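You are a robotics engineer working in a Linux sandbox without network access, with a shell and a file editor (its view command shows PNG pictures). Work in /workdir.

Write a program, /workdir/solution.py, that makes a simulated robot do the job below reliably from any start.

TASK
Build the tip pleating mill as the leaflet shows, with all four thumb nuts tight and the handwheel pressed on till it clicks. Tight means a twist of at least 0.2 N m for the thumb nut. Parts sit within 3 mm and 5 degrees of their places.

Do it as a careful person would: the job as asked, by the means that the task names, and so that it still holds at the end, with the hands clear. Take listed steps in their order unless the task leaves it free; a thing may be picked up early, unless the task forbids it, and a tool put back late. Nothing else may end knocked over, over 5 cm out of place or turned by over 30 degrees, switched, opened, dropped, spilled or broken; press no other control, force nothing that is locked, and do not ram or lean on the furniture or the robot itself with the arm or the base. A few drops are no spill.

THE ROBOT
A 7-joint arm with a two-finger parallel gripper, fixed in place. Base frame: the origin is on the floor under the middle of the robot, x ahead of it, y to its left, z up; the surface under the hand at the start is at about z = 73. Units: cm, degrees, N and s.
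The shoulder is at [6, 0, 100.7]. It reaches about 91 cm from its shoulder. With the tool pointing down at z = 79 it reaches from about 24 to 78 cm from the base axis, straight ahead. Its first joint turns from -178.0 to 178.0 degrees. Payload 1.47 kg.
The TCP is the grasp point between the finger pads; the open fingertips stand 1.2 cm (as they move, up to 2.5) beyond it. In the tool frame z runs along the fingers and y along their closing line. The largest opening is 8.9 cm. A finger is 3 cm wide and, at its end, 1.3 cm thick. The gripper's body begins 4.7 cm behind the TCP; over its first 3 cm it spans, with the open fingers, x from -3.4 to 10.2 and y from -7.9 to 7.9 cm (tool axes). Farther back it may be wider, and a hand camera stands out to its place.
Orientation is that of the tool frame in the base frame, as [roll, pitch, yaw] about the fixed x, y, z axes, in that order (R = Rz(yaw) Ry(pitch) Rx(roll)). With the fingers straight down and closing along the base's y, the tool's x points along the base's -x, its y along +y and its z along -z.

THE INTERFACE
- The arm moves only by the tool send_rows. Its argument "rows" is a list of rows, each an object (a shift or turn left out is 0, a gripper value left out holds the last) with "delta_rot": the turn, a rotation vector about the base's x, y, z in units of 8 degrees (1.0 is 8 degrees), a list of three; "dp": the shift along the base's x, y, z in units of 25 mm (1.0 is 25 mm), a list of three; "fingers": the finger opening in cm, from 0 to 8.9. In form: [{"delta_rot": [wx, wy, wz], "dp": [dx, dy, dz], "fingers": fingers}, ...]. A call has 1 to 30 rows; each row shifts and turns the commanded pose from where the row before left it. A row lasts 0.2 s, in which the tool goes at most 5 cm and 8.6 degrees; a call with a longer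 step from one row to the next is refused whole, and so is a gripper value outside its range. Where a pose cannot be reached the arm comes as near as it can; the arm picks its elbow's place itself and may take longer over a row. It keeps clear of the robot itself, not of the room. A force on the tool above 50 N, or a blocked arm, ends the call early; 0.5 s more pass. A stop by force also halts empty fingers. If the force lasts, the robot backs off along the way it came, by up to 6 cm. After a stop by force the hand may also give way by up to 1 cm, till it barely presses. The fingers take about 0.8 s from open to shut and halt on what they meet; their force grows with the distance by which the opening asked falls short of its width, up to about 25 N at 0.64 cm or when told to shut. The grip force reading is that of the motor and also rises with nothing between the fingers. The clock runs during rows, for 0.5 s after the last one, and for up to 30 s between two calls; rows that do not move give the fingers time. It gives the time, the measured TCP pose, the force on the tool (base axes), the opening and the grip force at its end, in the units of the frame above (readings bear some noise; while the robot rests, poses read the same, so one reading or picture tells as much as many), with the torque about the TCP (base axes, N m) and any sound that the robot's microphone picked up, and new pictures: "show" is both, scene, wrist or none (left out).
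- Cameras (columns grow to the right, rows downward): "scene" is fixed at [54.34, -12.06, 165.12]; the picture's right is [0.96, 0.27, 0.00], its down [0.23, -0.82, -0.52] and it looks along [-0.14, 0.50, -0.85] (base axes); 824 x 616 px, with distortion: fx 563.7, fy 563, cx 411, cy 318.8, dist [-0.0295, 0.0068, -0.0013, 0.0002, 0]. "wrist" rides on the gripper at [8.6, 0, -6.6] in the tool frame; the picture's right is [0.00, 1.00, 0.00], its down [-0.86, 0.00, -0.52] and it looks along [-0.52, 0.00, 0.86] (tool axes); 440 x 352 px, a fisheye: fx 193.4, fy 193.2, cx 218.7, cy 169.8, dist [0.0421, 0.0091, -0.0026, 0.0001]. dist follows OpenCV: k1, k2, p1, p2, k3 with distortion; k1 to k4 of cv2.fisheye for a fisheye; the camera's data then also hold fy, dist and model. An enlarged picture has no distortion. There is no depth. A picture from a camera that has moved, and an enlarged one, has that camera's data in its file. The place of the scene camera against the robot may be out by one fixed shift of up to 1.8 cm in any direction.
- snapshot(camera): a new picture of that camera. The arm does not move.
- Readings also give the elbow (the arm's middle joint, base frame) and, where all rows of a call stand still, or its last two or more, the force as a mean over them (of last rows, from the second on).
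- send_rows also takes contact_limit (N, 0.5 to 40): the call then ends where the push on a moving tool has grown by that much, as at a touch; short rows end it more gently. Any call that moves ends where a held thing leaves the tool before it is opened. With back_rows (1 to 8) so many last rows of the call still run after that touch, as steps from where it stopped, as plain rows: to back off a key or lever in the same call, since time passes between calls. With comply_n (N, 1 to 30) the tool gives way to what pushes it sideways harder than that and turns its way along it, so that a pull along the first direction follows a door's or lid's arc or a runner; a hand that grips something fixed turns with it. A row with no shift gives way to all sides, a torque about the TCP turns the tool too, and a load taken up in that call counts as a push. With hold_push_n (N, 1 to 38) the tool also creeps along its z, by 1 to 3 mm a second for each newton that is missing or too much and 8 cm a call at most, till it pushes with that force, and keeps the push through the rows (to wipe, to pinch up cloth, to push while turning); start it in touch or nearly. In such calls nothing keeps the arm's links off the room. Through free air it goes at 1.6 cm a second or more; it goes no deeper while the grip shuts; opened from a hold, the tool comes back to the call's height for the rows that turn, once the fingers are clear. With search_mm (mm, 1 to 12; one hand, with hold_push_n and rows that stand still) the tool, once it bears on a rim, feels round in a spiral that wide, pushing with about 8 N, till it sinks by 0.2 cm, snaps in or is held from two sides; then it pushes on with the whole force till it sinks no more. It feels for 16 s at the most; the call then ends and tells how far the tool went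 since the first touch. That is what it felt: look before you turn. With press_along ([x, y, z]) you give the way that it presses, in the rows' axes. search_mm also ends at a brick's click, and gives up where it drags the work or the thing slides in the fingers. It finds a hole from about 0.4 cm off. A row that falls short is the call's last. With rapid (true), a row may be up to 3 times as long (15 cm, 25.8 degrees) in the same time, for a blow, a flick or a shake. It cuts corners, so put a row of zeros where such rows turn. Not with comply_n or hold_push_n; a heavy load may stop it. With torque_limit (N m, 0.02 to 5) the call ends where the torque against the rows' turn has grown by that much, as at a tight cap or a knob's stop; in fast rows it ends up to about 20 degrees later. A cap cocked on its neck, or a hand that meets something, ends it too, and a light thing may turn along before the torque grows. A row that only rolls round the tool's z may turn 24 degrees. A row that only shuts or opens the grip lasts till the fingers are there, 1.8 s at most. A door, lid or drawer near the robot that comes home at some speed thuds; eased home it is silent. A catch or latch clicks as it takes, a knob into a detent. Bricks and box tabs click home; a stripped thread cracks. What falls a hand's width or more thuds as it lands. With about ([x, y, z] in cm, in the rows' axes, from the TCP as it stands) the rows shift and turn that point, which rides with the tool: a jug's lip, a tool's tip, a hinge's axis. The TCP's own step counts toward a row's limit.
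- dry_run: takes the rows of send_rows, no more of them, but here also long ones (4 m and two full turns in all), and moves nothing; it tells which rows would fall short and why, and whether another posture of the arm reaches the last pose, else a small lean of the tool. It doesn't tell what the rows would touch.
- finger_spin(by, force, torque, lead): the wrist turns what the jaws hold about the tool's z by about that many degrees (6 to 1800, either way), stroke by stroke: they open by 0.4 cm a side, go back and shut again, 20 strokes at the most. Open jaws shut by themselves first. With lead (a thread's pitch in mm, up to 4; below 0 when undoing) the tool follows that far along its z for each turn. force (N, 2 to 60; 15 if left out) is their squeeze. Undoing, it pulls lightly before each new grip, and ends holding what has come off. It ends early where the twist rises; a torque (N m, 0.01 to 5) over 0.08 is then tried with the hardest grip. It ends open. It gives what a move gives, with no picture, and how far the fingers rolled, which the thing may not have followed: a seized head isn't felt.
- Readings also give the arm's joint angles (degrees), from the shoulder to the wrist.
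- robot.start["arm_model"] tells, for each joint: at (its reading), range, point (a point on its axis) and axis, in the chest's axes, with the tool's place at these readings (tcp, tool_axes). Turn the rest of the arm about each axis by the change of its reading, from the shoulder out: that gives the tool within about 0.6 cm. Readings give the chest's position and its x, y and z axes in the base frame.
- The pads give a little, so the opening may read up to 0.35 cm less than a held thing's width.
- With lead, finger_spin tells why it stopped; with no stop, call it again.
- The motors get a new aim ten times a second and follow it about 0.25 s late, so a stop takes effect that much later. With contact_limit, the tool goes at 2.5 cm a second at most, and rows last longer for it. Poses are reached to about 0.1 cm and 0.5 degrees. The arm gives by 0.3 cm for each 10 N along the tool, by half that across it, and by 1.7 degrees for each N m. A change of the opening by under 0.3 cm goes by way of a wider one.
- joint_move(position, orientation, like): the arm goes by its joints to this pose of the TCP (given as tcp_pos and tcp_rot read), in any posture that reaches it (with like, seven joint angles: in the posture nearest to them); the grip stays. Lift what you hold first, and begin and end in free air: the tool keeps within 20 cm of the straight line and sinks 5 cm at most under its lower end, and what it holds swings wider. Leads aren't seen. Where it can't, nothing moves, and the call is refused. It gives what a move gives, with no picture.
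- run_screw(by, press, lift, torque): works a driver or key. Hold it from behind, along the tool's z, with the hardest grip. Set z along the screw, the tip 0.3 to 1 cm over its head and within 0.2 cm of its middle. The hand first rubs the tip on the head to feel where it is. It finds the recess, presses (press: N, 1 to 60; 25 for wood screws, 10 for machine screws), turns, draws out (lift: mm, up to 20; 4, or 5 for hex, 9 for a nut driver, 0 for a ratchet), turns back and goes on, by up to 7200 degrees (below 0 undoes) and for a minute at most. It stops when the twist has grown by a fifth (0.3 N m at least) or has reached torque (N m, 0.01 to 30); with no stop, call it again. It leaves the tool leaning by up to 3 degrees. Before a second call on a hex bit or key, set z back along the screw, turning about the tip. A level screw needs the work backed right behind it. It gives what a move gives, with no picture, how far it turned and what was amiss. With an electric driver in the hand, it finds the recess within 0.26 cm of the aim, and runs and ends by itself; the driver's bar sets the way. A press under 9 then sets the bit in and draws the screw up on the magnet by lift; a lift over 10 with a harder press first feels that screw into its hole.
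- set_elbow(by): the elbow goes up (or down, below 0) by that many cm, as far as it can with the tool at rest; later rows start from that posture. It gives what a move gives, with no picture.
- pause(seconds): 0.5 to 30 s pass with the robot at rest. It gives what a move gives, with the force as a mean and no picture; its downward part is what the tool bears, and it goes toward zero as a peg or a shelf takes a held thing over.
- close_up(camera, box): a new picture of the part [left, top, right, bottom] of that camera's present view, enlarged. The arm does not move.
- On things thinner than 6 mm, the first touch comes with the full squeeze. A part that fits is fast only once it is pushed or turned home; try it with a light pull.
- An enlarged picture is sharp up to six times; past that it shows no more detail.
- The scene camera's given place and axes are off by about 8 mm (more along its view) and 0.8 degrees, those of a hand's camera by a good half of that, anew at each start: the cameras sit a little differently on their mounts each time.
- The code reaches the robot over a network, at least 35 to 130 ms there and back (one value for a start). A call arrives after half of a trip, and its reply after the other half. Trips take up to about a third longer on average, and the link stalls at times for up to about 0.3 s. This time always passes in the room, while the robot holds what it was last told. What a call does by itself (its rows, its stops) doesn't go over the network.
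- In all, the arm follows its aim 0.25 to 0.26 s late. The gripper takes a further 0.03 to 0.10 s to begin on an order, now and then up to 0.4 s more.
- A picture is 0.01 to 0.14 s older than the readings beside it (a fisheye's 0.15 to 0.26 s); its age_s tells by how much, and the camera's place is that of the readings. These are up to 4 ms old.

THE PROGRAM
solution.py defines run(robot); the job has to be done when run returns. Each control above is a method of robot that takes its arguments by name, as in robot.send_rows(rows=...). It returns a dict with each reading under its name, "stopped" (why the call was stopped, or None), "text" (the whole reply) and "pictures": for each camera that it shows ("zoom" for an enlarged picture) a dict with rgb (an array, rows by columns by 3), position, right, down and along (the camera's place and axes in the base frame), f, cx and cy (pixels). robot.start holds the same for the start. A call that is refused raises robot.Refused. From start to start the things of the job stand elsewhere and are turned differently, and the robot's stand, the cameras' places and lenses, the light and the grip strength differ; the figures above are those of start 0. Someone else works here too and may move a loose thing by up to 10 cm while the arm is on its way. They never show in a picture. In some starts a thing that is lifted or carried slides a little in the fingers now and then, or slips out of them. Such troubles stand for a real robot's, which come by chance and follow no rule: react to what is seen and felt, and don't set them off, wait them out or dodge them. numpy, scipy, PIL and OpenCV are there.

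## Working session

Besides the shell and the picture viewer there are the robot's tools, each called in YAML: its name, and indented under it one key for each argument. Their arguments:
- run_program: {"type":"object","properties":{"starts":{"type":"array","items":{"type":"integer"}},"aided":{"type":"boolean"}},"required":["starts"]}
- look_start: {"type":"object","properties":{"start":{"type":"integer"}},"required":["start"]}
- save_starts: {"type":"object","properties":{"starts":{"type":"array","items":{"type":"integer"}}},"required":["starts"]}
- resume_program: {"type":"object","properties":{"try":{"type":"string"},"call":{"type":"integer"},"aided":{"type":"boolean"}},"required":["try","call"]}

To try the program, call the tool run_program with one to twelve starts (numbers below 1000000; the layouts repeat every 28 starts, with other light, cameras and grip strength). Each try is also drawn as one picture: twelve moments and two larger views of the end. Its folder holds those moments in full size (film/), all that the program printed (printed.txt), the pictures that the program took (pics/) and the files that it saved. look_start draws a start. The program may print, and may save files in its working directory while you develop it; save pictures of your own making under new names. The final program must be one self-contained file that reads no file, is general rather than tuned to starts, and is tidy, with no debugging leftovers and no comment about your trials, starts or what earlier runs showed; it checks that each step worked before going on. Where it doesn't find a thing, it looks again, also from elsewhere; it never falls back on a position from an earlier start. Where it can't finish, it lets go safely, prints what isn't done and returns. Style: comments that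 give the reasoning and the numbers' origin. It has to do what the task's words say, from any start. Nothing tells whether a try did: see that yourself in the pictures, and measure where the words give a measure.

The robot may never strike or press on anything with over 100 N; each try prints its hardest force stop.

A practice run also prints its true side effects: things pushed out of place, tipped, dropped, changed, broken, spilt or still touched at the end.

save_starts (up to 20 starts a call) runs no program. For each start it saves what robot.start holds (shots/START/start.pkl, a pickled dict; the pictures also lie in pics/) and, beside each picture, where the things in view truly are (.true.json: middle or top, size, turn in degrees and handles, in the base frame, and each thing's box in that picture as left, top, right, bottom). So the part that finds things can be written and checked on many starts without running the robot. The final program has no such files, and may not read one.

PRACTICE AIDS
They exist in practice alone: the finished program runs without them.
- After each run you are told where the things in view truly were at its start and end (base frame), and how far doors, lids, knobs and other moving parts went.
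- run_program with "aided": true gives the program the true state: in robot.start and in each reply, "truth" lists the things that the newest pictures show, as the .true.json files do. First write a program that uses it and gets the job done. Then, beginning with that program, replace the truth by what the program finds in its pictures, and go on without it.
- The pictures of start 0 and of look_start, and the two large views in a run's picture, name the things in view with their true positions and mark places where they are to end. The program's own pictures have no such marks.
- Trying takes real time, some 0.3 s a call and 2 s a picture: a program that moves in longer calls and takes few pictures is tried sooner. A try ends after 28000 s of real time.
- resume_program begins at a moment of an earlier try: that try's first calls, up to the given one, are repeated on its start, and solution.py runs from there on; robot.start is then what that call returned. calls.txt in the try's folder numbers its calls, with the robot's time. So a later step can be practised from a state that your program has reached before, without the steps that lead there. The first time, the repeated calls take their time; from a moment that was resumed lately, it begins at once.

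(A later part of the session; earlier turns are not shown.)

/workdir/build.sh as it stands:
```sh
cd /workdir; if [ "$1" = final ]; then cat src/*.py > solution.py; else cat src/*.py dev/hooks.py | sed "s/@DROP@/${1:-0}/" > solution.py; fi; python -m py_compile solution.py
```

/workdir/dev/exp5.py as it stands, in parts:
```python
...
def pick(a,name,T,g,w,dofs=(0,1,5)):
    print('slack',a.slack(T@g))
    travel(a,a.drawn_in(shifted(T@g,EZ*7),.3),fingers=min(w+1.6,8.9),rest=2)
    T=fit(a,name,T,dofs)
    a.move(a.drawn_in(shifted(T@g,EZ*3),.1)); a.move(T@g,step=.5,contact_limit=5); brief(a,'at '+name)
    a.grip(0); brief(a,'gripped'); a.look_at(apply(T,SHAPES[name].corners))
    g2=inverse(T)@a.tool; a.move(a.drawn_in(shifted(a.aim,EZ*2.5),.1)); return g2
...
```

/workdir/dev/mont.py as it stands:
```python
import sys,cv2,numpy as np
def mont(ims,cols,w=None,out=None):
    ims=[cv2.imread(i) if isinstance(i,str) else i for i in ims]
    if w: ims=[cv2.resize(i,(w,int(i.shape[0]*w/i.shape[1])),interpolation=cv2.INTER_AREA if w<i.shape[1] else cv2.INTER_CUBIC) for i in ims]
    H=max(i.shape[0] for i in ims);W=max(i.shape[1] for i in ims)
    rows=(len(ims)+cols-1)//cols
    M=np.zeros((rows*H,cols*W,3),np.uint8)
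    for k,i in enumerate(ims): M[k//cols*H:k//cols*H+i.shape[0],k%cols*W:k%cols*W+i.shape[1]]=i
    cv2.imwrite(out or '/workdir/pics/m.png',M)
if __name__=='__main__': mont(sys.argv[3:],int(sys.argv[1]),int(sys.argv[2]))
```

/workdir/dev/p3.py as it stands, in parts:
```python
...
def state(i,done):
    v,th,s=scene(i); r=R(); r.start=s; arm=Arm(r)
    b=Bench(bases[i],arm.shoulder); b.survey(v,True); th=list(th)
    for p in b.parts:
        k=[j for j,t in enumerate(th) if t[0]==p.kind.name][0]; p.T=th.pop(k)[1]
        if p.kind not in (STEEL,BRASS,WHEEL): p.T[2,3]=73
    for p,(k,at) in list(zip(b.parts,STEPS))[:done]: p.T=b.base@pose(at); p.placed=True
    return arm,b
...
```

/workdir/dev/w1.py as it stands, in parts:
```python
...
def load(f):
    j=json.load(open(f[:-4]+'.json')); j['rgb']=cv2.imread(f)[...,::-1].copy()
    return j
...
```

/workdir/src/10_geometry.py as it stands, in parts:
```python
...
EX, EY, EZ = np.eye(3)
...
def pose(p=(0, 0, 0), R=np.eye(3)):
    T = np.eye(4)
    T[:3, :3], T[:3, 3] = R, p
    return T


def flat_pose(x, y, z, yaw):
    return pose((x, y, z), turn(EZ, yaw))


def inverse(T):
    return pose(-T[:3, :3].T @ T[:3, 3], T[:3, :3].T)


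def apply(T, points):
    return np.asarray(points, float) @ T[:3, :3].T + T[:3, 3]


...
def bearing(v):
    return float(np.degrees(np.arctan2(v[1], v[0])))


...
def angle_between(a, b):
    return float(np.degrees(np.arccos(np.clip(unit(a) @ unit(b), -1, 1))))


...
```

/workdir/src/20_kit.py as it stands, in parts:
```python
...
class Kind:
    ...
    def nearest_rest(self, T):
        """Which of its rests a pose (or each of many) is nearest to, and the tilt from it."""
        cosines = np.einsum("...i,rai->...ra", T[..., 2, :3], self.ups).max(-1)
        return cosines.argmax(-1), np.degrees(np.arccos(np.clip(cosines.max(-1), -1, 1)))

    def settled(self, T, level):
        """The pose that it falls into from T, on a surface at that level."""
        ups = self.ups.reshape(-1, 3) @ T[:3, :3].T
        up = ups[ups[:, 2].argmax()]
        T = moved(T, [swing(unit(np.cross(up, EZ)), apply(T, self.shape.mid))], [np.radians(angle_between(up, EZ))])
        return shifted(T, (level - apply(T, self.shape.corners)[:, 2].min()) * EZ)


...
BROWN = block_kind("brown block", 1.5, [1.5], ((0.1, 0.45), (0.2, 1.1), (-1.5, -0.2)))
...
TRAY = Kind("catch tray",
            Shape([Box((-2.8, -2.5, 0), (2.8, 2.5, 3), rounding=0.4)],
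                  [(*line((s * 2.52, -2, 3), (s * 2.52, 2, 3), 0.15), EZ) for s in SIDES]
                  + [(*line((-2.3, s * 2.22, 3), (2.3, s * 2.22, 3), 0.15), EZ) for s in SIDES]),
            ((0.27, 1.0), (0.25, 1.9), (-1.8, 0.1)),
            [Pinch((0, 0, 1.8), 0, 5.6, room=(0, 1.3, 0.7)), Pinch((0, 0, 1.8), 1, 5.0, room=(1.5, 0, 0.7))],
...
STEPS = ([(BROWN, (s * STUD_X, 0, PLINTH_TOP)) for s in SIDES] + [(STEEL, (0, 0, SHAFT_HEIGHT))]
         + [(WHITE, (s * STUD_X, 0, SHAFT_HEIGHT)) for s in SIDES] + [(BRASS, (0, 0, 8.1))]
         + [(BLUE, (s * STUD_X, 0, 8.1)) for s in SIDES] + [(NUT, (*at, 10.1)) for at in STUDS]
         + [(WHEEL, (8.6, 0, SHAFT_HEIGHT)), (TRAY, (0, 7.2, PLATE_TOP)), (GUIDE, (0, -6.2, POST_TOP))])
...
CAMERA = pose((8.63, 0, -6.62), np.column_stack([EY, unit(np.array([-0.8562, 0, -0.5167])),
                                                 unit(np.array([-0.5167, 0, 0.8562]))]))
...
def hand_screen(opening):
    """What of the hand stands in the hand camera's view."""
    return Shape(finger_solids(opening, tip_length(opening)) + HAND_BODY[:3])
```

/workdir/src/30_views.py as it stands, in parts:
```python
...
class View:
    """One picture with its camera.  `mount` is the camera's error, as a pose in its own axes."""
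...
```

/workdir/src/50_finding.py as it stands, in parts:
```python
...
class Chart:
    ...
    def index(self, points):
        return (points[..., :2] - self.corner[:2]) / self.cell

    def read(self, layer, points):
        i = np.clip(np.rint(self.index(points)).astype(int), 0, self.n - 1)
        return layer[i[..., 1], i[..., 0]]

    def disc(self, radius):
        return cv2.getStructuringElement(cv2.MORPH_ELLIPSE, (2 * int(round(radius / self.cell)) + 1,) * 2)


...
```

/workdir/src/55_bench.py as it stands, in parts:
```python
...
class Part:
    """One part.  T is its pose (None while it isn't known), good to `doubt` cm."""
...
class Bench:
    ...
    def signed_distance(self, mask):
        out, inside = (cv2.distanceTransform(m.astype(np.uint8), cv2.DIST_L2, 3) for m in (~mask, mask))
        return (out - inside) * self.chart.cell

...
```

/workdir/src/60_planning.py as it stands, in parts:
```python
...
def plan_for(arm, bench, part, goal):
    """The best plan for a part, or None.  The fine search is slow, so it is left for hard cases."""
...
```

```bash
cd /workdir; cat dev/collect.py; cat dev/lib.py; cat dev/ed.py; for s in 28 29 30 31 33 34 35 42; do echo == $s; grep '!!' runs/019_start$s/log.txt | cut -c1-170 | head -14; ls runs/019_start$s/*.pkl | wc -l; done
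```

```text
def _collect(self):
    self.lookout.begin(); b = self.bench = self.lookout.bench; arm, L = self.arm, self.lookout
    rng = np.random.default_rng(int(abs(b.base[0, 3] * 1e4)))
    stage, kinds = {0: (0, 'BROWN STEEL BROWN NUT TRAY'), 1: (2, 'STEEL WHITE NUT WHITE BRASS'), 2: (2, 'STEEL NUT BLUE WHITE GUIDE'), 3: (3, 'WHITE BRASS NUT WHITE NUT'),
                    4: (5, 'BRASS BLUE NUT BLUE GUIDE'), 5: (6, 'BLUE NUT BLUE NUT TRAY'), 6: (8, 'NUT NUT NUT GUIDE TRAY'), 7: (8, 'NUT NUT TRAY NUT GUIDE NUT')}[_which(b)]
    Job.tighten = lambda self, goal: True
    for kind, at in STEPS[:stage]:
        self.install(kind, b.base @ pose(at)); self.steps_done += 1
    gone = []
    for name in kinds.split():
        kind = globals()[name]; goal = b.base @ pose([at for k, at in STEPS if k is kind][0])
        left = [p for p in b.parts if p.kind is kind and p.loose]
        if not left: continue
        part = min(left, key=lambda p: np.linalg.norm(p.middle - goal[:3, 3]))
        try:
            plan = self.approach(part, shifted(goal, 11 * EZ))
            if plan is None or not self.take(part, plan): continue
            T = plan.goal if plan.final else part.T
            T = shifted(T, apply(b.base, (rng.uniform(-7, 7), rng.uniform(-8, 8), 0)) - apply(T, kind.shape.mid))
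            T = shifted(T, (b.height + 13.35 - apply(T, kind.shape.corners)[:, 2].min()) * EZ)
            self.carry(T); arm.grip(min(self.width + 1.5, 8.9)); arm.wait(1.5)
        except Slipped: pass
        self.part = None; b.parts.remove(part)
        self.robot.snapshot(camera='scene'); truth = _S['truth']; views = []
        for spin in (-135, -45, 45, 135)[::1 if arm.spin(arm.tool) < 0 else -1]:
            L.look_down_on(apply(b.base, 3 * EZ), 27, spin)
            views.append([_pack(v) for v in (arm.look(), arm.look_at(apply(b.base, Box((-11, -14, 0), (11, 14, 3)).corners()), 0))])
        _dump('drop', kind=kind.name, views=views, scene_truth=truth, kinds=[p.kind.name for p in b.parts])
def _pack(v):
    return None if v is None else dict(png=cv2.imencode('.png', v.rgb)[1], given=v.given, f=v.f, c=v.c, dist=v.dist, model=v.model)
def _which(b):
    return int(np.argmin([np.linalg.norm(b.base[:2, 3] - np.array(p)) for p in @BASES@]))
Job.run = _collect
import glob,pickle,sys,json,os
for f in sorted(glob.glob('/workdir/src/*.py')): exec(compile(open(f).read(),f,'exec'))
sys.path.insert(0,'/workdir/dev')
from mont import mont
np.set_printoptions(precision=3,suppress=True,linewidth=170)
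def draw(view,shape,T,col=(0,255,0),im=None,k=2,step=0.15,screens=()):
    if im is None: im=cv2.resize(view.rgb[...,::-1],None,fx=k,fy=k,interpolation=cv2.INTER_CUBIC)
    p,_=shape.edges(apply(inverse(T),view.eye),step)
    p=apply(T,p); p=p[~view.hidden(p,screens)]
    for u in view.project(p):
        if u[0]>-1e3: cv2.circle(im,tuple(int(x) for x in ((u+.5)*k-.5)*16),12,col,-1,cv2.LINE_AA,4)
    return im
SHAPES={k.name:k.shape for k,_ in STEPS}; KINDS={k.name:k for k,_ in STEPS}
def sub(p,a,b,n=1):
    p='/workdir/src/'+p if not p.startswith('dev') else '/workdir/'+p
    s=open(p).read(); assert s.count(a)>=1,(p,a); open(p,'w').write(s.replace(a,b) if n==0 else s.replace(a,b,n))
def between(p,a,b,new):
    p='/workdir/src/'+p if not p.startswith('dev') else '/workdir/'+p
    s=open(p).read(); i=s.index(a); j=s.index(b,i) if b else len(s); open(p,'w').write(s[:i]+new+s[j:])
G,K,V,A,F,B,P,L,J='10_geometry.py 20_kit.py 30_views.py 40_arm.py 50_finding.py 55_bench.py 60_planning.py 65_looking.py 70_job.py'.split()
H='dev/hooks.py'
== 28
[12 22s] !! survey wrist catch[-19.  14.]>[-18.  13.] missing - 0.9s
[12 22s] !! survey wrist blue [-30.  19.]>[-28.  18.] missing - 1.0s
[63 115s] !! survey wrist white[-37.  13.]>[-35.  12.] missing - 1.1s
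5
== 29
[27 66s] !! felt brown block [': [-0.08, 0.04, -6.42]'] stopped in row 5: it sank and bears agai
[95 183s] !! survey wrist thumb[37. 21.]>[36. 20.] missing - 0.6s
5
== 30
[52 103s] !! hold brown block SLID sup 0.74/0.74 d [0.01 0.   0.24] rot 0.0 true-est [ 0.03 -0.01 -0.04] tilt 0
[87 162s] !! take thumb nut False o 3.83 J7 -130/-124 off [-0.11  0.05  6.48]
[96 178s] !! hold blue block SLID sup 0.82/0.82 d [-0.01 -0.    0.28] rot -0.0 true-est [-0.03  0.02  0.05] tilt 0
4
== 31
[27 65s] !! felt brown block [' [-0.05, -0.05, -7.69]'] stopped in row 5: it sank and bears agai
[110 209s] !! survey wrist catch[-3. 17.]>[-9. 26.] missing - 1.1s
5
== 33
[78 167s] !! hold white block SLID sup 0.78/0.78 d [0.  0.  0.2] rot 0.0 true-est [-0.08 -0.11  0.01] tilt 0
[133 258s] !! survey wrist -thumb[-11.   0.] missing ['thumb nut'] 0.6s
[133 258s] !! examine thumb nut False
[135 264s] !! survey wrist +thumb[-34.  -1.] missing - 0.5s
4
== 34
[32 72s] !! survey wrist white[-37.  -9.]>[-35.  -8.] missing - 0.9s
[131 264s] !! grip thumb nut SLID sup 0.25/0.71 d [-0.48  0.04 -0.13] rot 0.5 true-est [-0.29  0.21 -0.08] tilt 1
[176 336s] !! survey wrist catch[-21.  -3.]>[-23.  -4.] missing - 0.5s
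5
== 35
[13 24s] !! survey wrist steel[26.  7.]>[24.  7.] brass[27. 13.]>[25. 13.] blue [-8. 18.]>[-9. 16.] thumb[20. 22.]>[18. 21.] missing - 0.8s
[13 24s] !! survey wrist white[-31. -14.]>[-29. -15.] white[-29.   1.]>[-28.  -0.] thumb[26. -9.]>[24. -8.] missing - 1.0s
[13 24s] !! survey wrist catch[-30.  11.]>[-28.   9.] missing - 1.0s
[20 49s] !! SLIP brown block [-15.72 -10.37   5.3 ] o 0.0
[22 52s] !! survey wrist +brown[-16. -10.] blue [-43.  -5.]>[-40.  -7.] missing - 1.9s
[55 123s] !! felt brown block [' [-0.17, -0.02, -7.74]'] stopped in row 5: it sank and bears agai
[101 212s] !! felt white block [' [-0.08, -0.08, -6.15]'] stopped in row 5: it sank and bears agai
[107 222s] !! survey wrist handw[39. 11.]>[36. 11.] feed [41. -8.]>[39. -6.] missing - 1.0s
[121 250s] !! confirm brass roller True 2 sup 0.43 [ 0.01  0.04 -0.11] true-est [-0.03  0.02  0.  ] tilt 90
[143 291s] !! SLIP blue block [-22.9   -3.86   8.49] o 0.03
[145 293s] !! survey wrist +blue [-36.  -6.] missing - 1.4s
[168 337s] !! hold thumb nut SLID sup 0.63/0.64 d [-0.    0.   -0.35] rot -0.0 true-est [-0.02  0.02  0.04] tilt 0
5
== 42
6
```

```bash
cd /workdir; grep -n -B6 -A4 'take thumb nut False' runs/019_start30/log.txt | cut -c1-220; echo; grep -n -B5 -A4 'grip thumb nut SLID' runs/019_start34/log.txt | cut -c1-220; python - <<'E'
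import pickle,glob
d=pickle.load(open(sorted(glob.glob('runs/019_start31/drop*.pkl'))[0],'rb'))
print(d.keys()); t=d['truth']; print(type(t)); print(t if not isinstance(t,dict) else {k:(v[:2] if isinstance(v,list) else v) for k,v in t.items()})
E
```

```text
33-[64 129s] take steel roller True o 2.89 J7 47/70 off [ 0.09 -0.04  2.1 ]
34-[66 132s] hold steel roller  sup 0.65/0.65 d [ 0. -0. -0.] rot 0.0 true-est [-0.02  0.03 -0.02] tilt 90
35-[81 151s] plan thumb nut  [-12.   -6.2   0. ] direct w2.6 lean 0 spin 125 slack 29.8 cost 0.8 (0.7s)
36-[84 155s] examine thumb nut True sup 0.66 rest 0 tilt 0 moved [-0.02 -0.05  0.  ] true-est [ 0.06 -0.07 -0.05] tilt 0
37-[84 155s] plan thumb nut  [-12.   -6.2   0. ] direct w2.6 lean 0 spin 123 slack 29.8 cost 0.8 (0.9s)
38-[85 155s]     send_rows ['stopped in row 13: the force on the tool changed by as much as was asked; the commanded pose now lies on the r'] F [0.2, -1.6, 1.5] o 3.79
39:[87 162s] !! take thumb nut False o 3.83 J7 -130/-124 off [-0.11  0.05  6.48]
40-[87 162s] plan blue block  [-21.4 -10.    0. ] direct w1.8 lean 0 spin 104 slack 30.3 cost 1.9 (0.3s)
41-[90 164s] examine blue block True sup 0.77 rest 0 tilt 0 moved [0.04 0.01 0.  ] true-est [0.1  0.01 0.  ] tilt 0
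42-[90 164s] plan blue block  [-21.4  -9.9   0. ] direct w1.8 lean 0 spin 104 slack 30.3 cost 1.9 (0.3s)
43-[93 170s] grip blue block  sup 0.75/0.75 d [-0.04 -0.   -0.08] rot -0.0 true-est [ 0.   -0.09  0.1 ] tilt 0

63-[110 227s] take blue block True o 1.78 J7 -11/-25 off [-0.06  0.04  1.9 ]
64-[111 227s]     send_rows ['stopped in row 7: the held thing left the tool; the commanded pose is now the measured one'] F [3.0, -2.3, -0.1] o 0.02
65-[124 246s] plan thumb nut  [10.4  4.5  0. ] direct w2.6 lean 0 spin 100 slack 16.4 cost 2.8 (1.4s)
66-[128 257s] examine thumb nut True sup 0.70 rest 0 tilt 0 moved [ 0.12 -0.16  0.  ] true-est [-0.02  0.01 -0.05] tilt 0
67-[128 257s] plan thumb nut  [10.6  4.5  0. ] direct w2.6 lean 0 spin 100 slack 16.4 cost 2.0 (0.7s)
68:[131 264s] !! grip thumb nut SLID sup 0.25/0.71 d [-0.48  0.04 -0.13] rot 0.5 true-est [-0.29  0.21 -0.08] tilt 1
69-[132 266s] take thumb nut True o 2.54 J7 -79/-100 off [0.02 0.13 2.07]
70-[134 269s] hold thumb nut  sup 0.73/0.73 d [ 0. -0.  0.] rot -0.0 true-est [-0.23  0.24 -0.09] tilt 1
71-[149 287s] plan blue block  [-34.   12.5   0. ] direct w1.8 lean 0 spin -34 slack 3.4 cost 2.1 (0.2s)
72-[152 293s] examine blue block True sup 0.74 rest 0 tilt 0 moved [0.01 0.02 0.  ] true-est [0.09 0.04 0.  ] tilt 0
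dict_keys(['base', 'board', 'wood', 'hidden', 'parts', 'mount', 'reply', 'goal', 'part', 'truth', 'kind', 'views', 'scene_truth', 'kinds'])
<class 'list'>
[{'name': 'brown bearing block', 'centre': [32.8, 43.6, 77.3], 'size': [1.8, 7.6, 1.5], 'yaw': 134.0, 'tilt': 0, 'foot_top_z': [76.6, 78.1]}, {'name': 'brown bearing block', 'centre': [40.7, 35.6, 77.3], 'size': [1.8, 7.6, 1.5], 'yaw': -46.0, 'tilt': 0, 'foot_top_z': [76.6, 78.1]}, {'name': 'white bearing block', 'centre': [43.6, 41.9, 76.5], 'size': [1.8, 7.6, 3.0], 'yaw': -49.0, 'tilt': 48, 'foot_top_z': [74.8, 78.2]}, {'name': 'white bearing block', 'centre': [35.6, 77.8, 74.5], 'size': [1.8, 7.6, 3.0], 'yaw': 23.0, 'tilt': 0, 'foot_top_z': [73.0, 76.0]}, {'name': 'blue bearing block', 'centre': [7.2, 64.5, 74.0], 'size': [1.8, 7.6, 2.0], 'yaw': -29.0, 'tilt': 0, 'foot_top_z': [73.0, 75.0]}, {'name': 'blue bearing block', 'centre': [34.7, 57.8, 74.0], 'size': [1.8, 7.6, 2.0], 'yaw': -104.0, 'tilt': 0, 'foot_top_z': [73.0, 75.0]}, {'name': 'steel roller', 'centre': [37.9, 38.5, 78.1], 'size': [2.9, 2.9, 16.9], 'yaw': 44.0, 'tilt': 90, 'foot_top_z': [76.5, 79.7]}, {'name': 'brass roller', 'centre': [57.3, 38.1, 75.3], 'size': [2.9, 2.9, 13.8], 'yaw': 61.0, 'tilt': 90, 'foot_top_z': [73.7, 76.8]}, {'name': 'feed guide', 'centre': [56.2, 15.1, 74.0], 'size': [5.6, 8.4, 2.1], 'yaw': -141.0, 'tilt': 0, 'foot_top_z': [73.0, 75.1]}, {'name': 'catch tray', 'centre': [46.8, 53.2, 74.5], 'size': [5.6, 5.0, 3.0], 'yaw': 37.0, 'tilt': 0, 'foot_top_z': [73.0, 76.0]}, {'name': 'handwheel', 'centre': [67.9, 31.4, 76.3], 'size': [5.0, 5.0, 2.1], 'yaw': -119.0, 'tilt': 90, 'foot_top_z': [73.6, 78.9]}, {'name': 'thumb nut', 'centre': [32.7, 50.4, 73.7], 'size': [2.6, 2.6, 1.5], 'yaw': 30.0, 'tilt': 0, 'foot_top_z': [73.0, 74.5]}, {'name':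 'thumb nut', 'centre': [27.5, 29.0, 73.7], 'size': [2.6, 2.6, 1.5], 'yaw': -71.0, 'tilt': 0, 'foot_top_z': [73.0, 74.5]}, {'name': 'thumb nut', 'centre': [78.4, 23.8, 73.7], 'size': [2.6, 2.6, 1.5], 'yaw': -178.0, 'tilt': 0, 'foot_top_z': [73.0, 74.5]}, {'name': 'thumb nut', 'centre': [39.8, 28.6, 73.7], 'size': [2.6, 2.6, 1.5], 'yaw': -133.0, 'tilt': 0, 'foot_top_z': [73.0, 74.5]}, {'name': 'roller board', 'centre': [59.0, 33.9, 73.6], 'size': [23.0, 12.0, 1.2], 'yaw': -29.0, 'tilt': 0, 'foot_top_z': [73.0, 74.1]}]
```

```bash
cd /workdir; cat > dev/d0.py <<'E'
exec(open('/workdir/dev/lib.py').read())
NAMES = {'brown bearing block': 'brown block', 'white bearing block': 'white block', 'blue bearing block': 'blue block'}
def mkview(v,mount):
    G=v['given']
    pic=dict(rgb=cv2.imdecode(v['png'],1),right=G[:3,0],down=G[:3,1],along=G[:3,2],position=G[:3,3],f=v['f'][0],fy=v['f'][1],cx=v['c'][0],cy=v['c'][1],dist=v['dist'],model=v['model'])
    return pic
def views(d):
    out=[]
    for w,z in d['views']:
        pw=mkview(w,d['mount']); tool=View(pw).given@inverse(CAMERA)
        hand=(hand_screen(8.88),tool)
        out.append((View(pw,d['mount'],hand), View(mkview(z,d['mount']),d['mount'],hand) if z else None))
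    return out
def bench_of(d):
    b=Bench(d['base'],np.array([6,0,100.7])); b.board=d['board']; b.board_doubt=0.01
    n=b.wood.size
    b.wood=np.unpackbits(d['wood'])[:n].reshape(b.wood.shape)>0; b.hidden=np.unpackbits(d['hidden'])[:n].reshape(b.wood.shape)>0
    b.parts=[]
    for name,(T,placed,fell,aside,held) in zip(d.get('kinds') or [k.name for k,_ in STEPS],d['parts']):
        p=Part(KINDS[name]); p.T,p.placed,p.fell,p.set_aside,p.held=T,placed,fell,aside,held; p.doubt=0.1; b.parts.append(p)
    b.surface=b.signed_distance(b.signed_distance(b.wood|b.hidden)>6)>5
    unknown = cv2.morphologyEx((~b.wood & ~b.hidden).astype(np.uint8), cv2.MORPH_OPEN, b.chart.disc(2.5))
    b.room_on_wood = b.signed_distance(unknown > 0); b.room_behind = b.signed_distance((unknown > 0) & b.behind)
    return b
def truths(d):
    out=[]
    for t in (d['truth'],d['scene_truth']):
        for x in t:
            n=NAMES.get(x['name'],x['name'])
            if n in KINDS and not any(n==y[0] and np.linalg.norm(y[1]-x['centre'])<0.5 for y in out): out.append((n,np.array(x['centre']),x['tilt'],x['yaw'],x['foot_top_z']))
    return out
def strays(d,b):
    return [t for t in truths(d) if not any(p.T is not None and p.kind.name==t[0] and np.linalg.norm(p.middle-t[1])<(0.5 if p.placed else 2) for p in b.parts)]
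FILES=sorted(glob.glob('/workdir/runs/019_start*/drop*.pkl'))
if __name__=='__main__':
    for i,f in enumerate(FILES):
        d=pickle.load(open(f,'rb')); b=bench_of(d)
        if i==0 or FILES[i-1].split('/')[-2]!=f.split('/')[-2]: old=[]
        s=strays(d,b); new=[t for t in s if not any(t[0]==o[0] and np.linalg.norm(t[1]-o[1])<0.4 for o in old)]; old=s
        print(i,f.split('/')[-2][4:],sum(p.placed for p in b.parts),d['kind'],'|',*['%s %s t%d;'%(t[0][:5],apply(inverse(b.base),t[1]).round(1),t[2]) for t in new])
E
python dev/d0.py
```

```text
0 start28 0 brown block | brown [ -7.5 -16.    0.7] t180; white [-35.2  11.7   1.5] t0;
1 start28 0 steel roller | steel [-8.8 -6.8  2.5] t76;
2 start28 0 brown block | brown [6.3 8.2 2.2] t173;
3 start28 0 thumb nut | thumb [-14.   15.5   0.7] t180;
4 start28 0 catch tray | catch [ 18.9 -17.1   2.5] t90;
5 start29 2 steel roller | steel [ 1.6 -0.4  5.3] t92;
6 start29 2 white block | white [-6.5 -6.6  4.2] t90;
7 start29 2 thumb nut | thumb [ 4.6 -7.   1.9] t180;
8 start29 2 white block | white [ 8.2 -5.7  2.7] t41;
9 start29 2 brass roller | brass [  3.1 -33.6 -57.6] t90;
10 start30 2 steel roller | steel [-19.1  -2.8   1.5] t90;
11 start30 2 blue block | blue  [ 0.7 -1.8  2.1] t90;
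12 start30 2 white block | white [2.9 0.3 3.7] t23;
13 start30 2 feed guide | feed  [44.3  0.2  1. ] t0;
14 start31 3 white block | white [3.1 6.6 3.5] t48;
15 start31 3 brass roller | white [2.1 7.2 2.6] t86; brass [-2.9 24.2  1.5] t90; catch [-9.5 25.9  1.5] t0;
16 start31 3 thumb nut | thumb [-0.1 -3.2  1.9] t180;
17 start31 3 white block | white [ 0.8 -3.4  4.3] t90;
18 start31 3 thumb nut | thumb [ 92.8 -42.6 -71.7] t90;
19 start33 5 brass roller | brass [-31.4  -0.9   1.5] t90; thumb [-34.1  -1.3   0.7] t0;
20 start33 5 blue block | blue  [-12.2  -6.7   0.9] t90;
21 start33 5 blue block | blue  [-2.2 -1.2  7.4] t6;
22 start33 5 feed guide | feed  [16.6  9.5  1.5] t5;
23 start34 6 blue block | blue  [-17.4   1.3   1. ] t180; catch [-22.7  -3.9   1.5] t0;
24 start34 6 thumb nut | thumb [ 1.1 -0.3  1.9] t180;
25 start34 6 blue block | blue  [ 2.9 -2.8  5.1] t93; thumb [1.  0.7 1.9] t180;
26 start34 6 thumb nut | thumb [-9.6  5.4  1.3] t90;
27 start34 6 catch tray | catch [11.9 -6.8  1.8] t5; thumb [14.5 -3.6  0.7] t0;
28 start35 8 thumb nut | thumb [3.1 1.3 2.5] t90;
29 start35 8 thumb nut | thumb [-4.7 -6.6  1.9] t0;
30 start35 8 thumb nut | thumb [-1.5 -2.7  1.9] t180;
31 start35 8 feed guide | feed  [-3.  -3.7  6.3] t69; thumb [-1.1 -1.3  1.9] t180;
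32 start35 8 catch tray | catch [ 2.3 -0.7 11.4] t6; thumb [3.1 1.3 2.5] t90;
33 start42 8 thumb nut | thumb [-0.7 26.9  1.4] t131;
34 start42 8 thumb nut | thumb [ 2.8 -5.   1.9] t0;
35 start42 8 catch tray | catch [-2.5  0.6 11.4] t7;
36 start42 8 thumb nut | thumb [-12.4  24.3   0.7] t180;
37 start42 8 feed guide | feed  [ 5.7 -7.   3.9] t98; catch [-3.   0.5 11.4] t7; thumb [ 1.6 -4.9  1.9] t0;
38 start42 8 thumb nut | thumb [-48.1  31.4   0.7] t180;
```

```bash
cd /workdir; cat > dev/d1.py <<'E'
from d0 import *
ims=[]
for i in map(int,sys.argv[1:]):
    d=pickle.load(open(FILES[i],'rb')); v=views(d)
    for k in (0,2):
        im=(v[k][1] or v[k][0]).rgb[...,::-1].copy(); im=cv2.resize(im,(400,int(400*im.shape[0]/im.shape[1])),interpolation=cv2.INTER_AREA)
        c=np.zeros((330,400,3),np.uint8); c[:min(330,len(im))]=im[:330]; cv2.putText(c,str(i),(5,25),0,0.8,(0,0,255),2); ims.append(c)
while len(ims)%4: ims.append(ims[0]*0)
cv2.imwrite('/workdir/pics/m.png',np.vstack([np.hstack(ims[k:k+4]) for k in range(0,len(ims),4)]))
print(v[0][1].rgb.shape, v[0][1].f)
E
cd dev; python d1.py 1 5 6 8 12 14 17 21
```

```text
(440, 440, 3) [254.4 254.4]
```

View /workdir/pics/m.png

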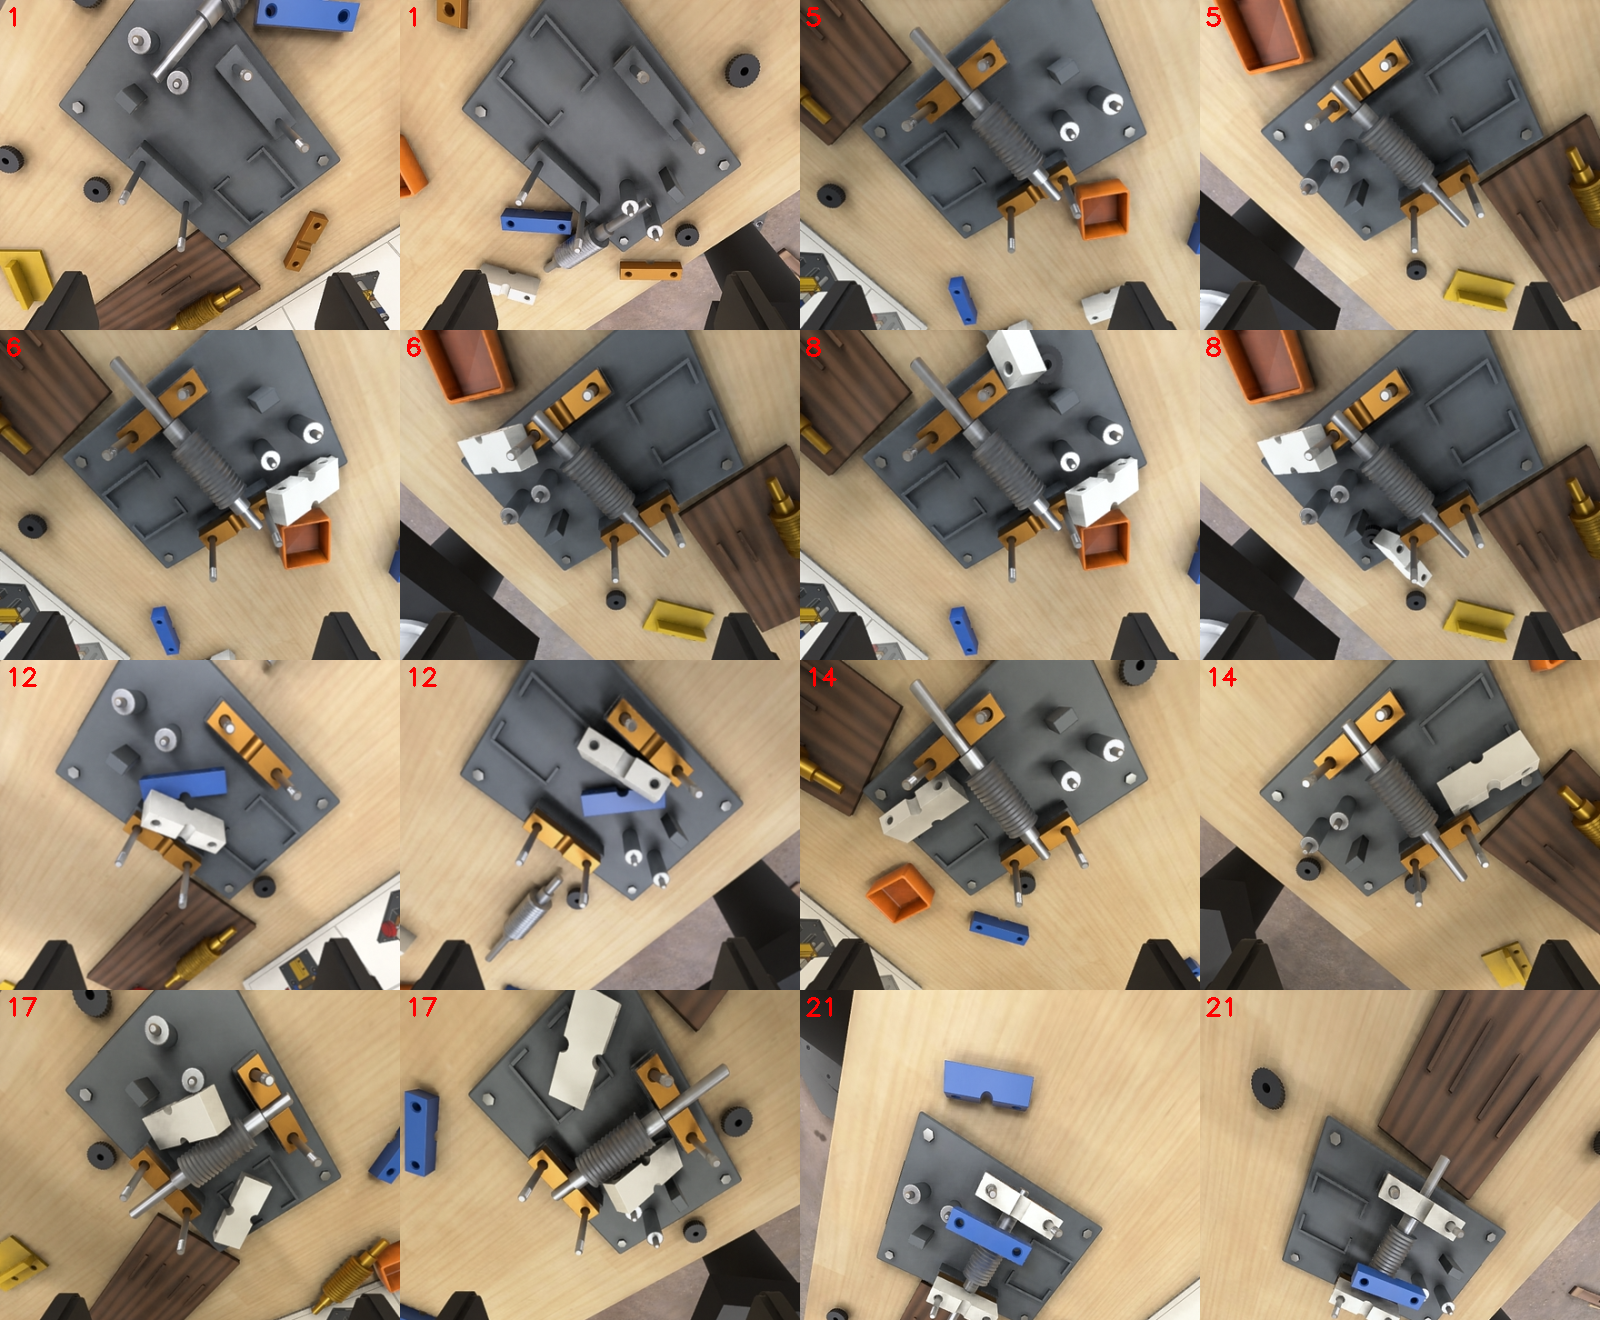

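```bash
cd /workdir; cat dev/p3.py; sed -n 1,30p dev/p1.py
```

```text
exec(open('/workdir/dev/col.py').read().split("if __name__")[0])
import time
bases=pickle.load(open('/workdir/dev/bases.pkl','rb'))
class R: pass
def state(i,done):
    v,th,s=scene(i); r=R(); r.start=s; arm=Arm(r)
    b=Bench(bases[i],arm.shoulder); b.survey(v,True); th=list(th)
    for p in b.parts:
        k=[j for j,t in enumerate(th) if t[0]==p.kind.name][0]; p.T=th.pop(k)[1]
        if p.kind not in (STEEL,BRASS,WHEEL): p.T[2,3]=73
    for p,(k,at) in list(zip(b.parts,STEPS))[:done]: p.T=b.base@pose(at); p.placed=True
    return arm,b
if __name__=='__main__':
    arm,b=state(6,1); p=b.parts[1]; p.T=flat_pose(31.3,57,73,55-90)@BROWN.rests[2]; b.parts[2].T=flat_pose(31.4,53.2,73,-102)
    p.T=flat_pose(31.3,57,73,55)@BROWN.rests[2]
    P=Planner(arm,b,p); pk=P.picks(99999); print(len(pk))
    ok=[(round(c,1),w,round(angle_between(t[:3,2],-EZ))) for c,t,w in pk if np.isfinite(P.crowding(t,w,PICK_PLAY,p.T))]; print(len(ok),ok[:10]); print(b.free_spots(p))
    h=b.relief(0); im=cv2.cvtColor(np.clip(h*40,0,255).astype('u1'),cv2.COLOR_GRAY2BGR); cv2.imwrite('pics/m.png',im[::-1])
exec(open('/workdir/dev/col.py').read().split("if __name__")[0])
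import time
cv2.setNumThreads(1)
bases=pickle.load(open('/workdir/dev/bases.pkl','rb'))
class R: pass
for i in map(int,sys.argv[1:]):
    v,th,s=scene(i); r=R(); r.start=s; arm=Arm(r)
    b=Bench(bases[i],arm.shoulder); b.survey(v,True)
    th=list(th)
    for p in b.parts:
        k=[j for j,t in enumerate(th) if t[0]==p.kind.name][0]; p.T=th.pop(k)[1]
        if p.kind not in (STEEL,BRASS,WHEEL): p.T[2,3]=73
    out=[];t=time.time();tm=0
    for p,(k,at) in zip(b.parts,STEPS):
        goal=b.base@pose(at); o=k.name[:3]
        for n in range(4):
            t0=time.time(); pl=plan_for(arm,b,p,goal); tm=max(tm,time.time()-t0)
            if pl is None: o+=' NONE r%.0f'%np.hypot(p.T[0,3]-6,p.T[1,3]); break
            tl=pl.goal@inverse(p.T)@pl.pick
            l1,l2=angle_between(pl.pick[:3,2],-EZ),angle_between(tl[:3,2],-EZ)
            if l1>1 or l2>1 or not pl.final or pl.cost>4: o+=' [%s r%.0f w%.1f l%.0f/%.0f s%.1f c%.0f]'%('D' if pl.final else 'A',np.hypot(p.T[0,3]-6,p.T[1,3]),pl.width,l1,l2,arm.slack(pl.pick),pl.cost)
            if os.environ.get('V'):
                P=Planner(arm,b,p); rm=lambda t:b.chart.read(b.room_behind,apply(t,hand_shape(pl.width,1.3).corners)).min()
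                print(k.name,pl.final,'%.1f'%pl.cost,np.round([P.comfort(pl.pick[None],pl.width)[0],P.crowding(pl.pick,pl.width,1.3,p.T),P.comfort(tl[None],pl.width,12)[0],P.crowding(tl,pl.width,.8,pl.goal),rm(pl.pick),arm.spin(pl.pick),arm.spin(tl),pl.width],1),(inverse(p.T)@pl.pick)[:3,3])
            p.T=pl.goal; arm.tool=tl; p.set_aside+=1
            if pl.final: break
        p.T=goal; p.placed=True
        if len(o)>3: out.append(o)
    print(i,'%.0fs/%.0f'%(time.time()-t,tm),' '.join(out),flush=True)
```

```bash
cd /workdir; python - <<'E'
s=open('dev/p3.py').read()
s=s[:s.index("if __name__=='__main__':\n    arm,b=state")]+'''def chain(arm,b,p,goal):
    for n in range(5):
        t0=time.time(); pl=plan_for(arm,b,p,goal)
        if pl is None: print('   NONE %.0fs'%(time.time()-t0)); return False
        tl=pl.goal@inverse(p.T)@pl.pick
        print('   %s w%.1f o%.1f lean %.0f/%.0f cost %.1f rest %d tilt %.0f (%.0fs)'%('direct' if pl.final else 'aside',pl.width,pl.opening,angle_between(pl.pick[:3,2],-EZ),angle_between(tl[:3,2],-EZ),pl.cost,*p.kind.nearest_rest(pl.goal),time.time()-t0),flush=True)
        if pl.final: return True
        p.T=p.kind.settled(pl.goal,73); arm.tool=tl; p.set_aside+=1
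if __name__=='__main__':
    arm,b=state(6,1); p=b.parts[1]; b.parts[2].T=flat_pose(31.4,53.2,73,-102)
    p.T=flat_pose(31.3,57,73,55)@BROWN.rests[2]; p.fell=True
    print('6'); chain(arm,b,p,b.base@pose(STEPS[1][1]))
    arm,b=state(13,13); p=b.parts[13]; p.fell=True
    p.T=b.base@flat_pose(0.55,7.12,1.6,-19-bearing(b.base[:,0]))@TRAY.rests[3]
    print('13'); chain(arm,b,p,b.base@pose(STEPS[13][1]))
'''
open('dev/p3.py','w').write(s)
E
python dev/p3.py
```

```text
6
   aside w1.8 o2.5 lean 0/0 cost 49.9 rest 2 tilt 0 (5s)
   aside w7.6 o8.9 lean 0/60 cost 25.0 rest 1 tilt 30 (1s)
   aside w7.6 o8.9 lean 0/60 cost 12.3 rest 0 tilt 30 (2s)
   direct w1.8 o3.1 lean 0/0 cost 4.0 rest 0 tilt 0 (0s)
13
   aside w5.6 o6.3 lean 0/0 cost 60.9 rest 3 tilt 0 (7s)
   aside w5.6 o6.9 lean 15/60 cost 22.3 rest 1 tilt 15 (2s)
   aside w5.6 o6.9 lean 0/60 cost 9.0 rest 0 tilt 30 (1s)
   direct w5.6 o6.9 lean 0/0 cost 2.3 rest 0 tilt 0 (0s)
```

```bash
cd /workdir; sh build.sh
```

```text
(no output)
```

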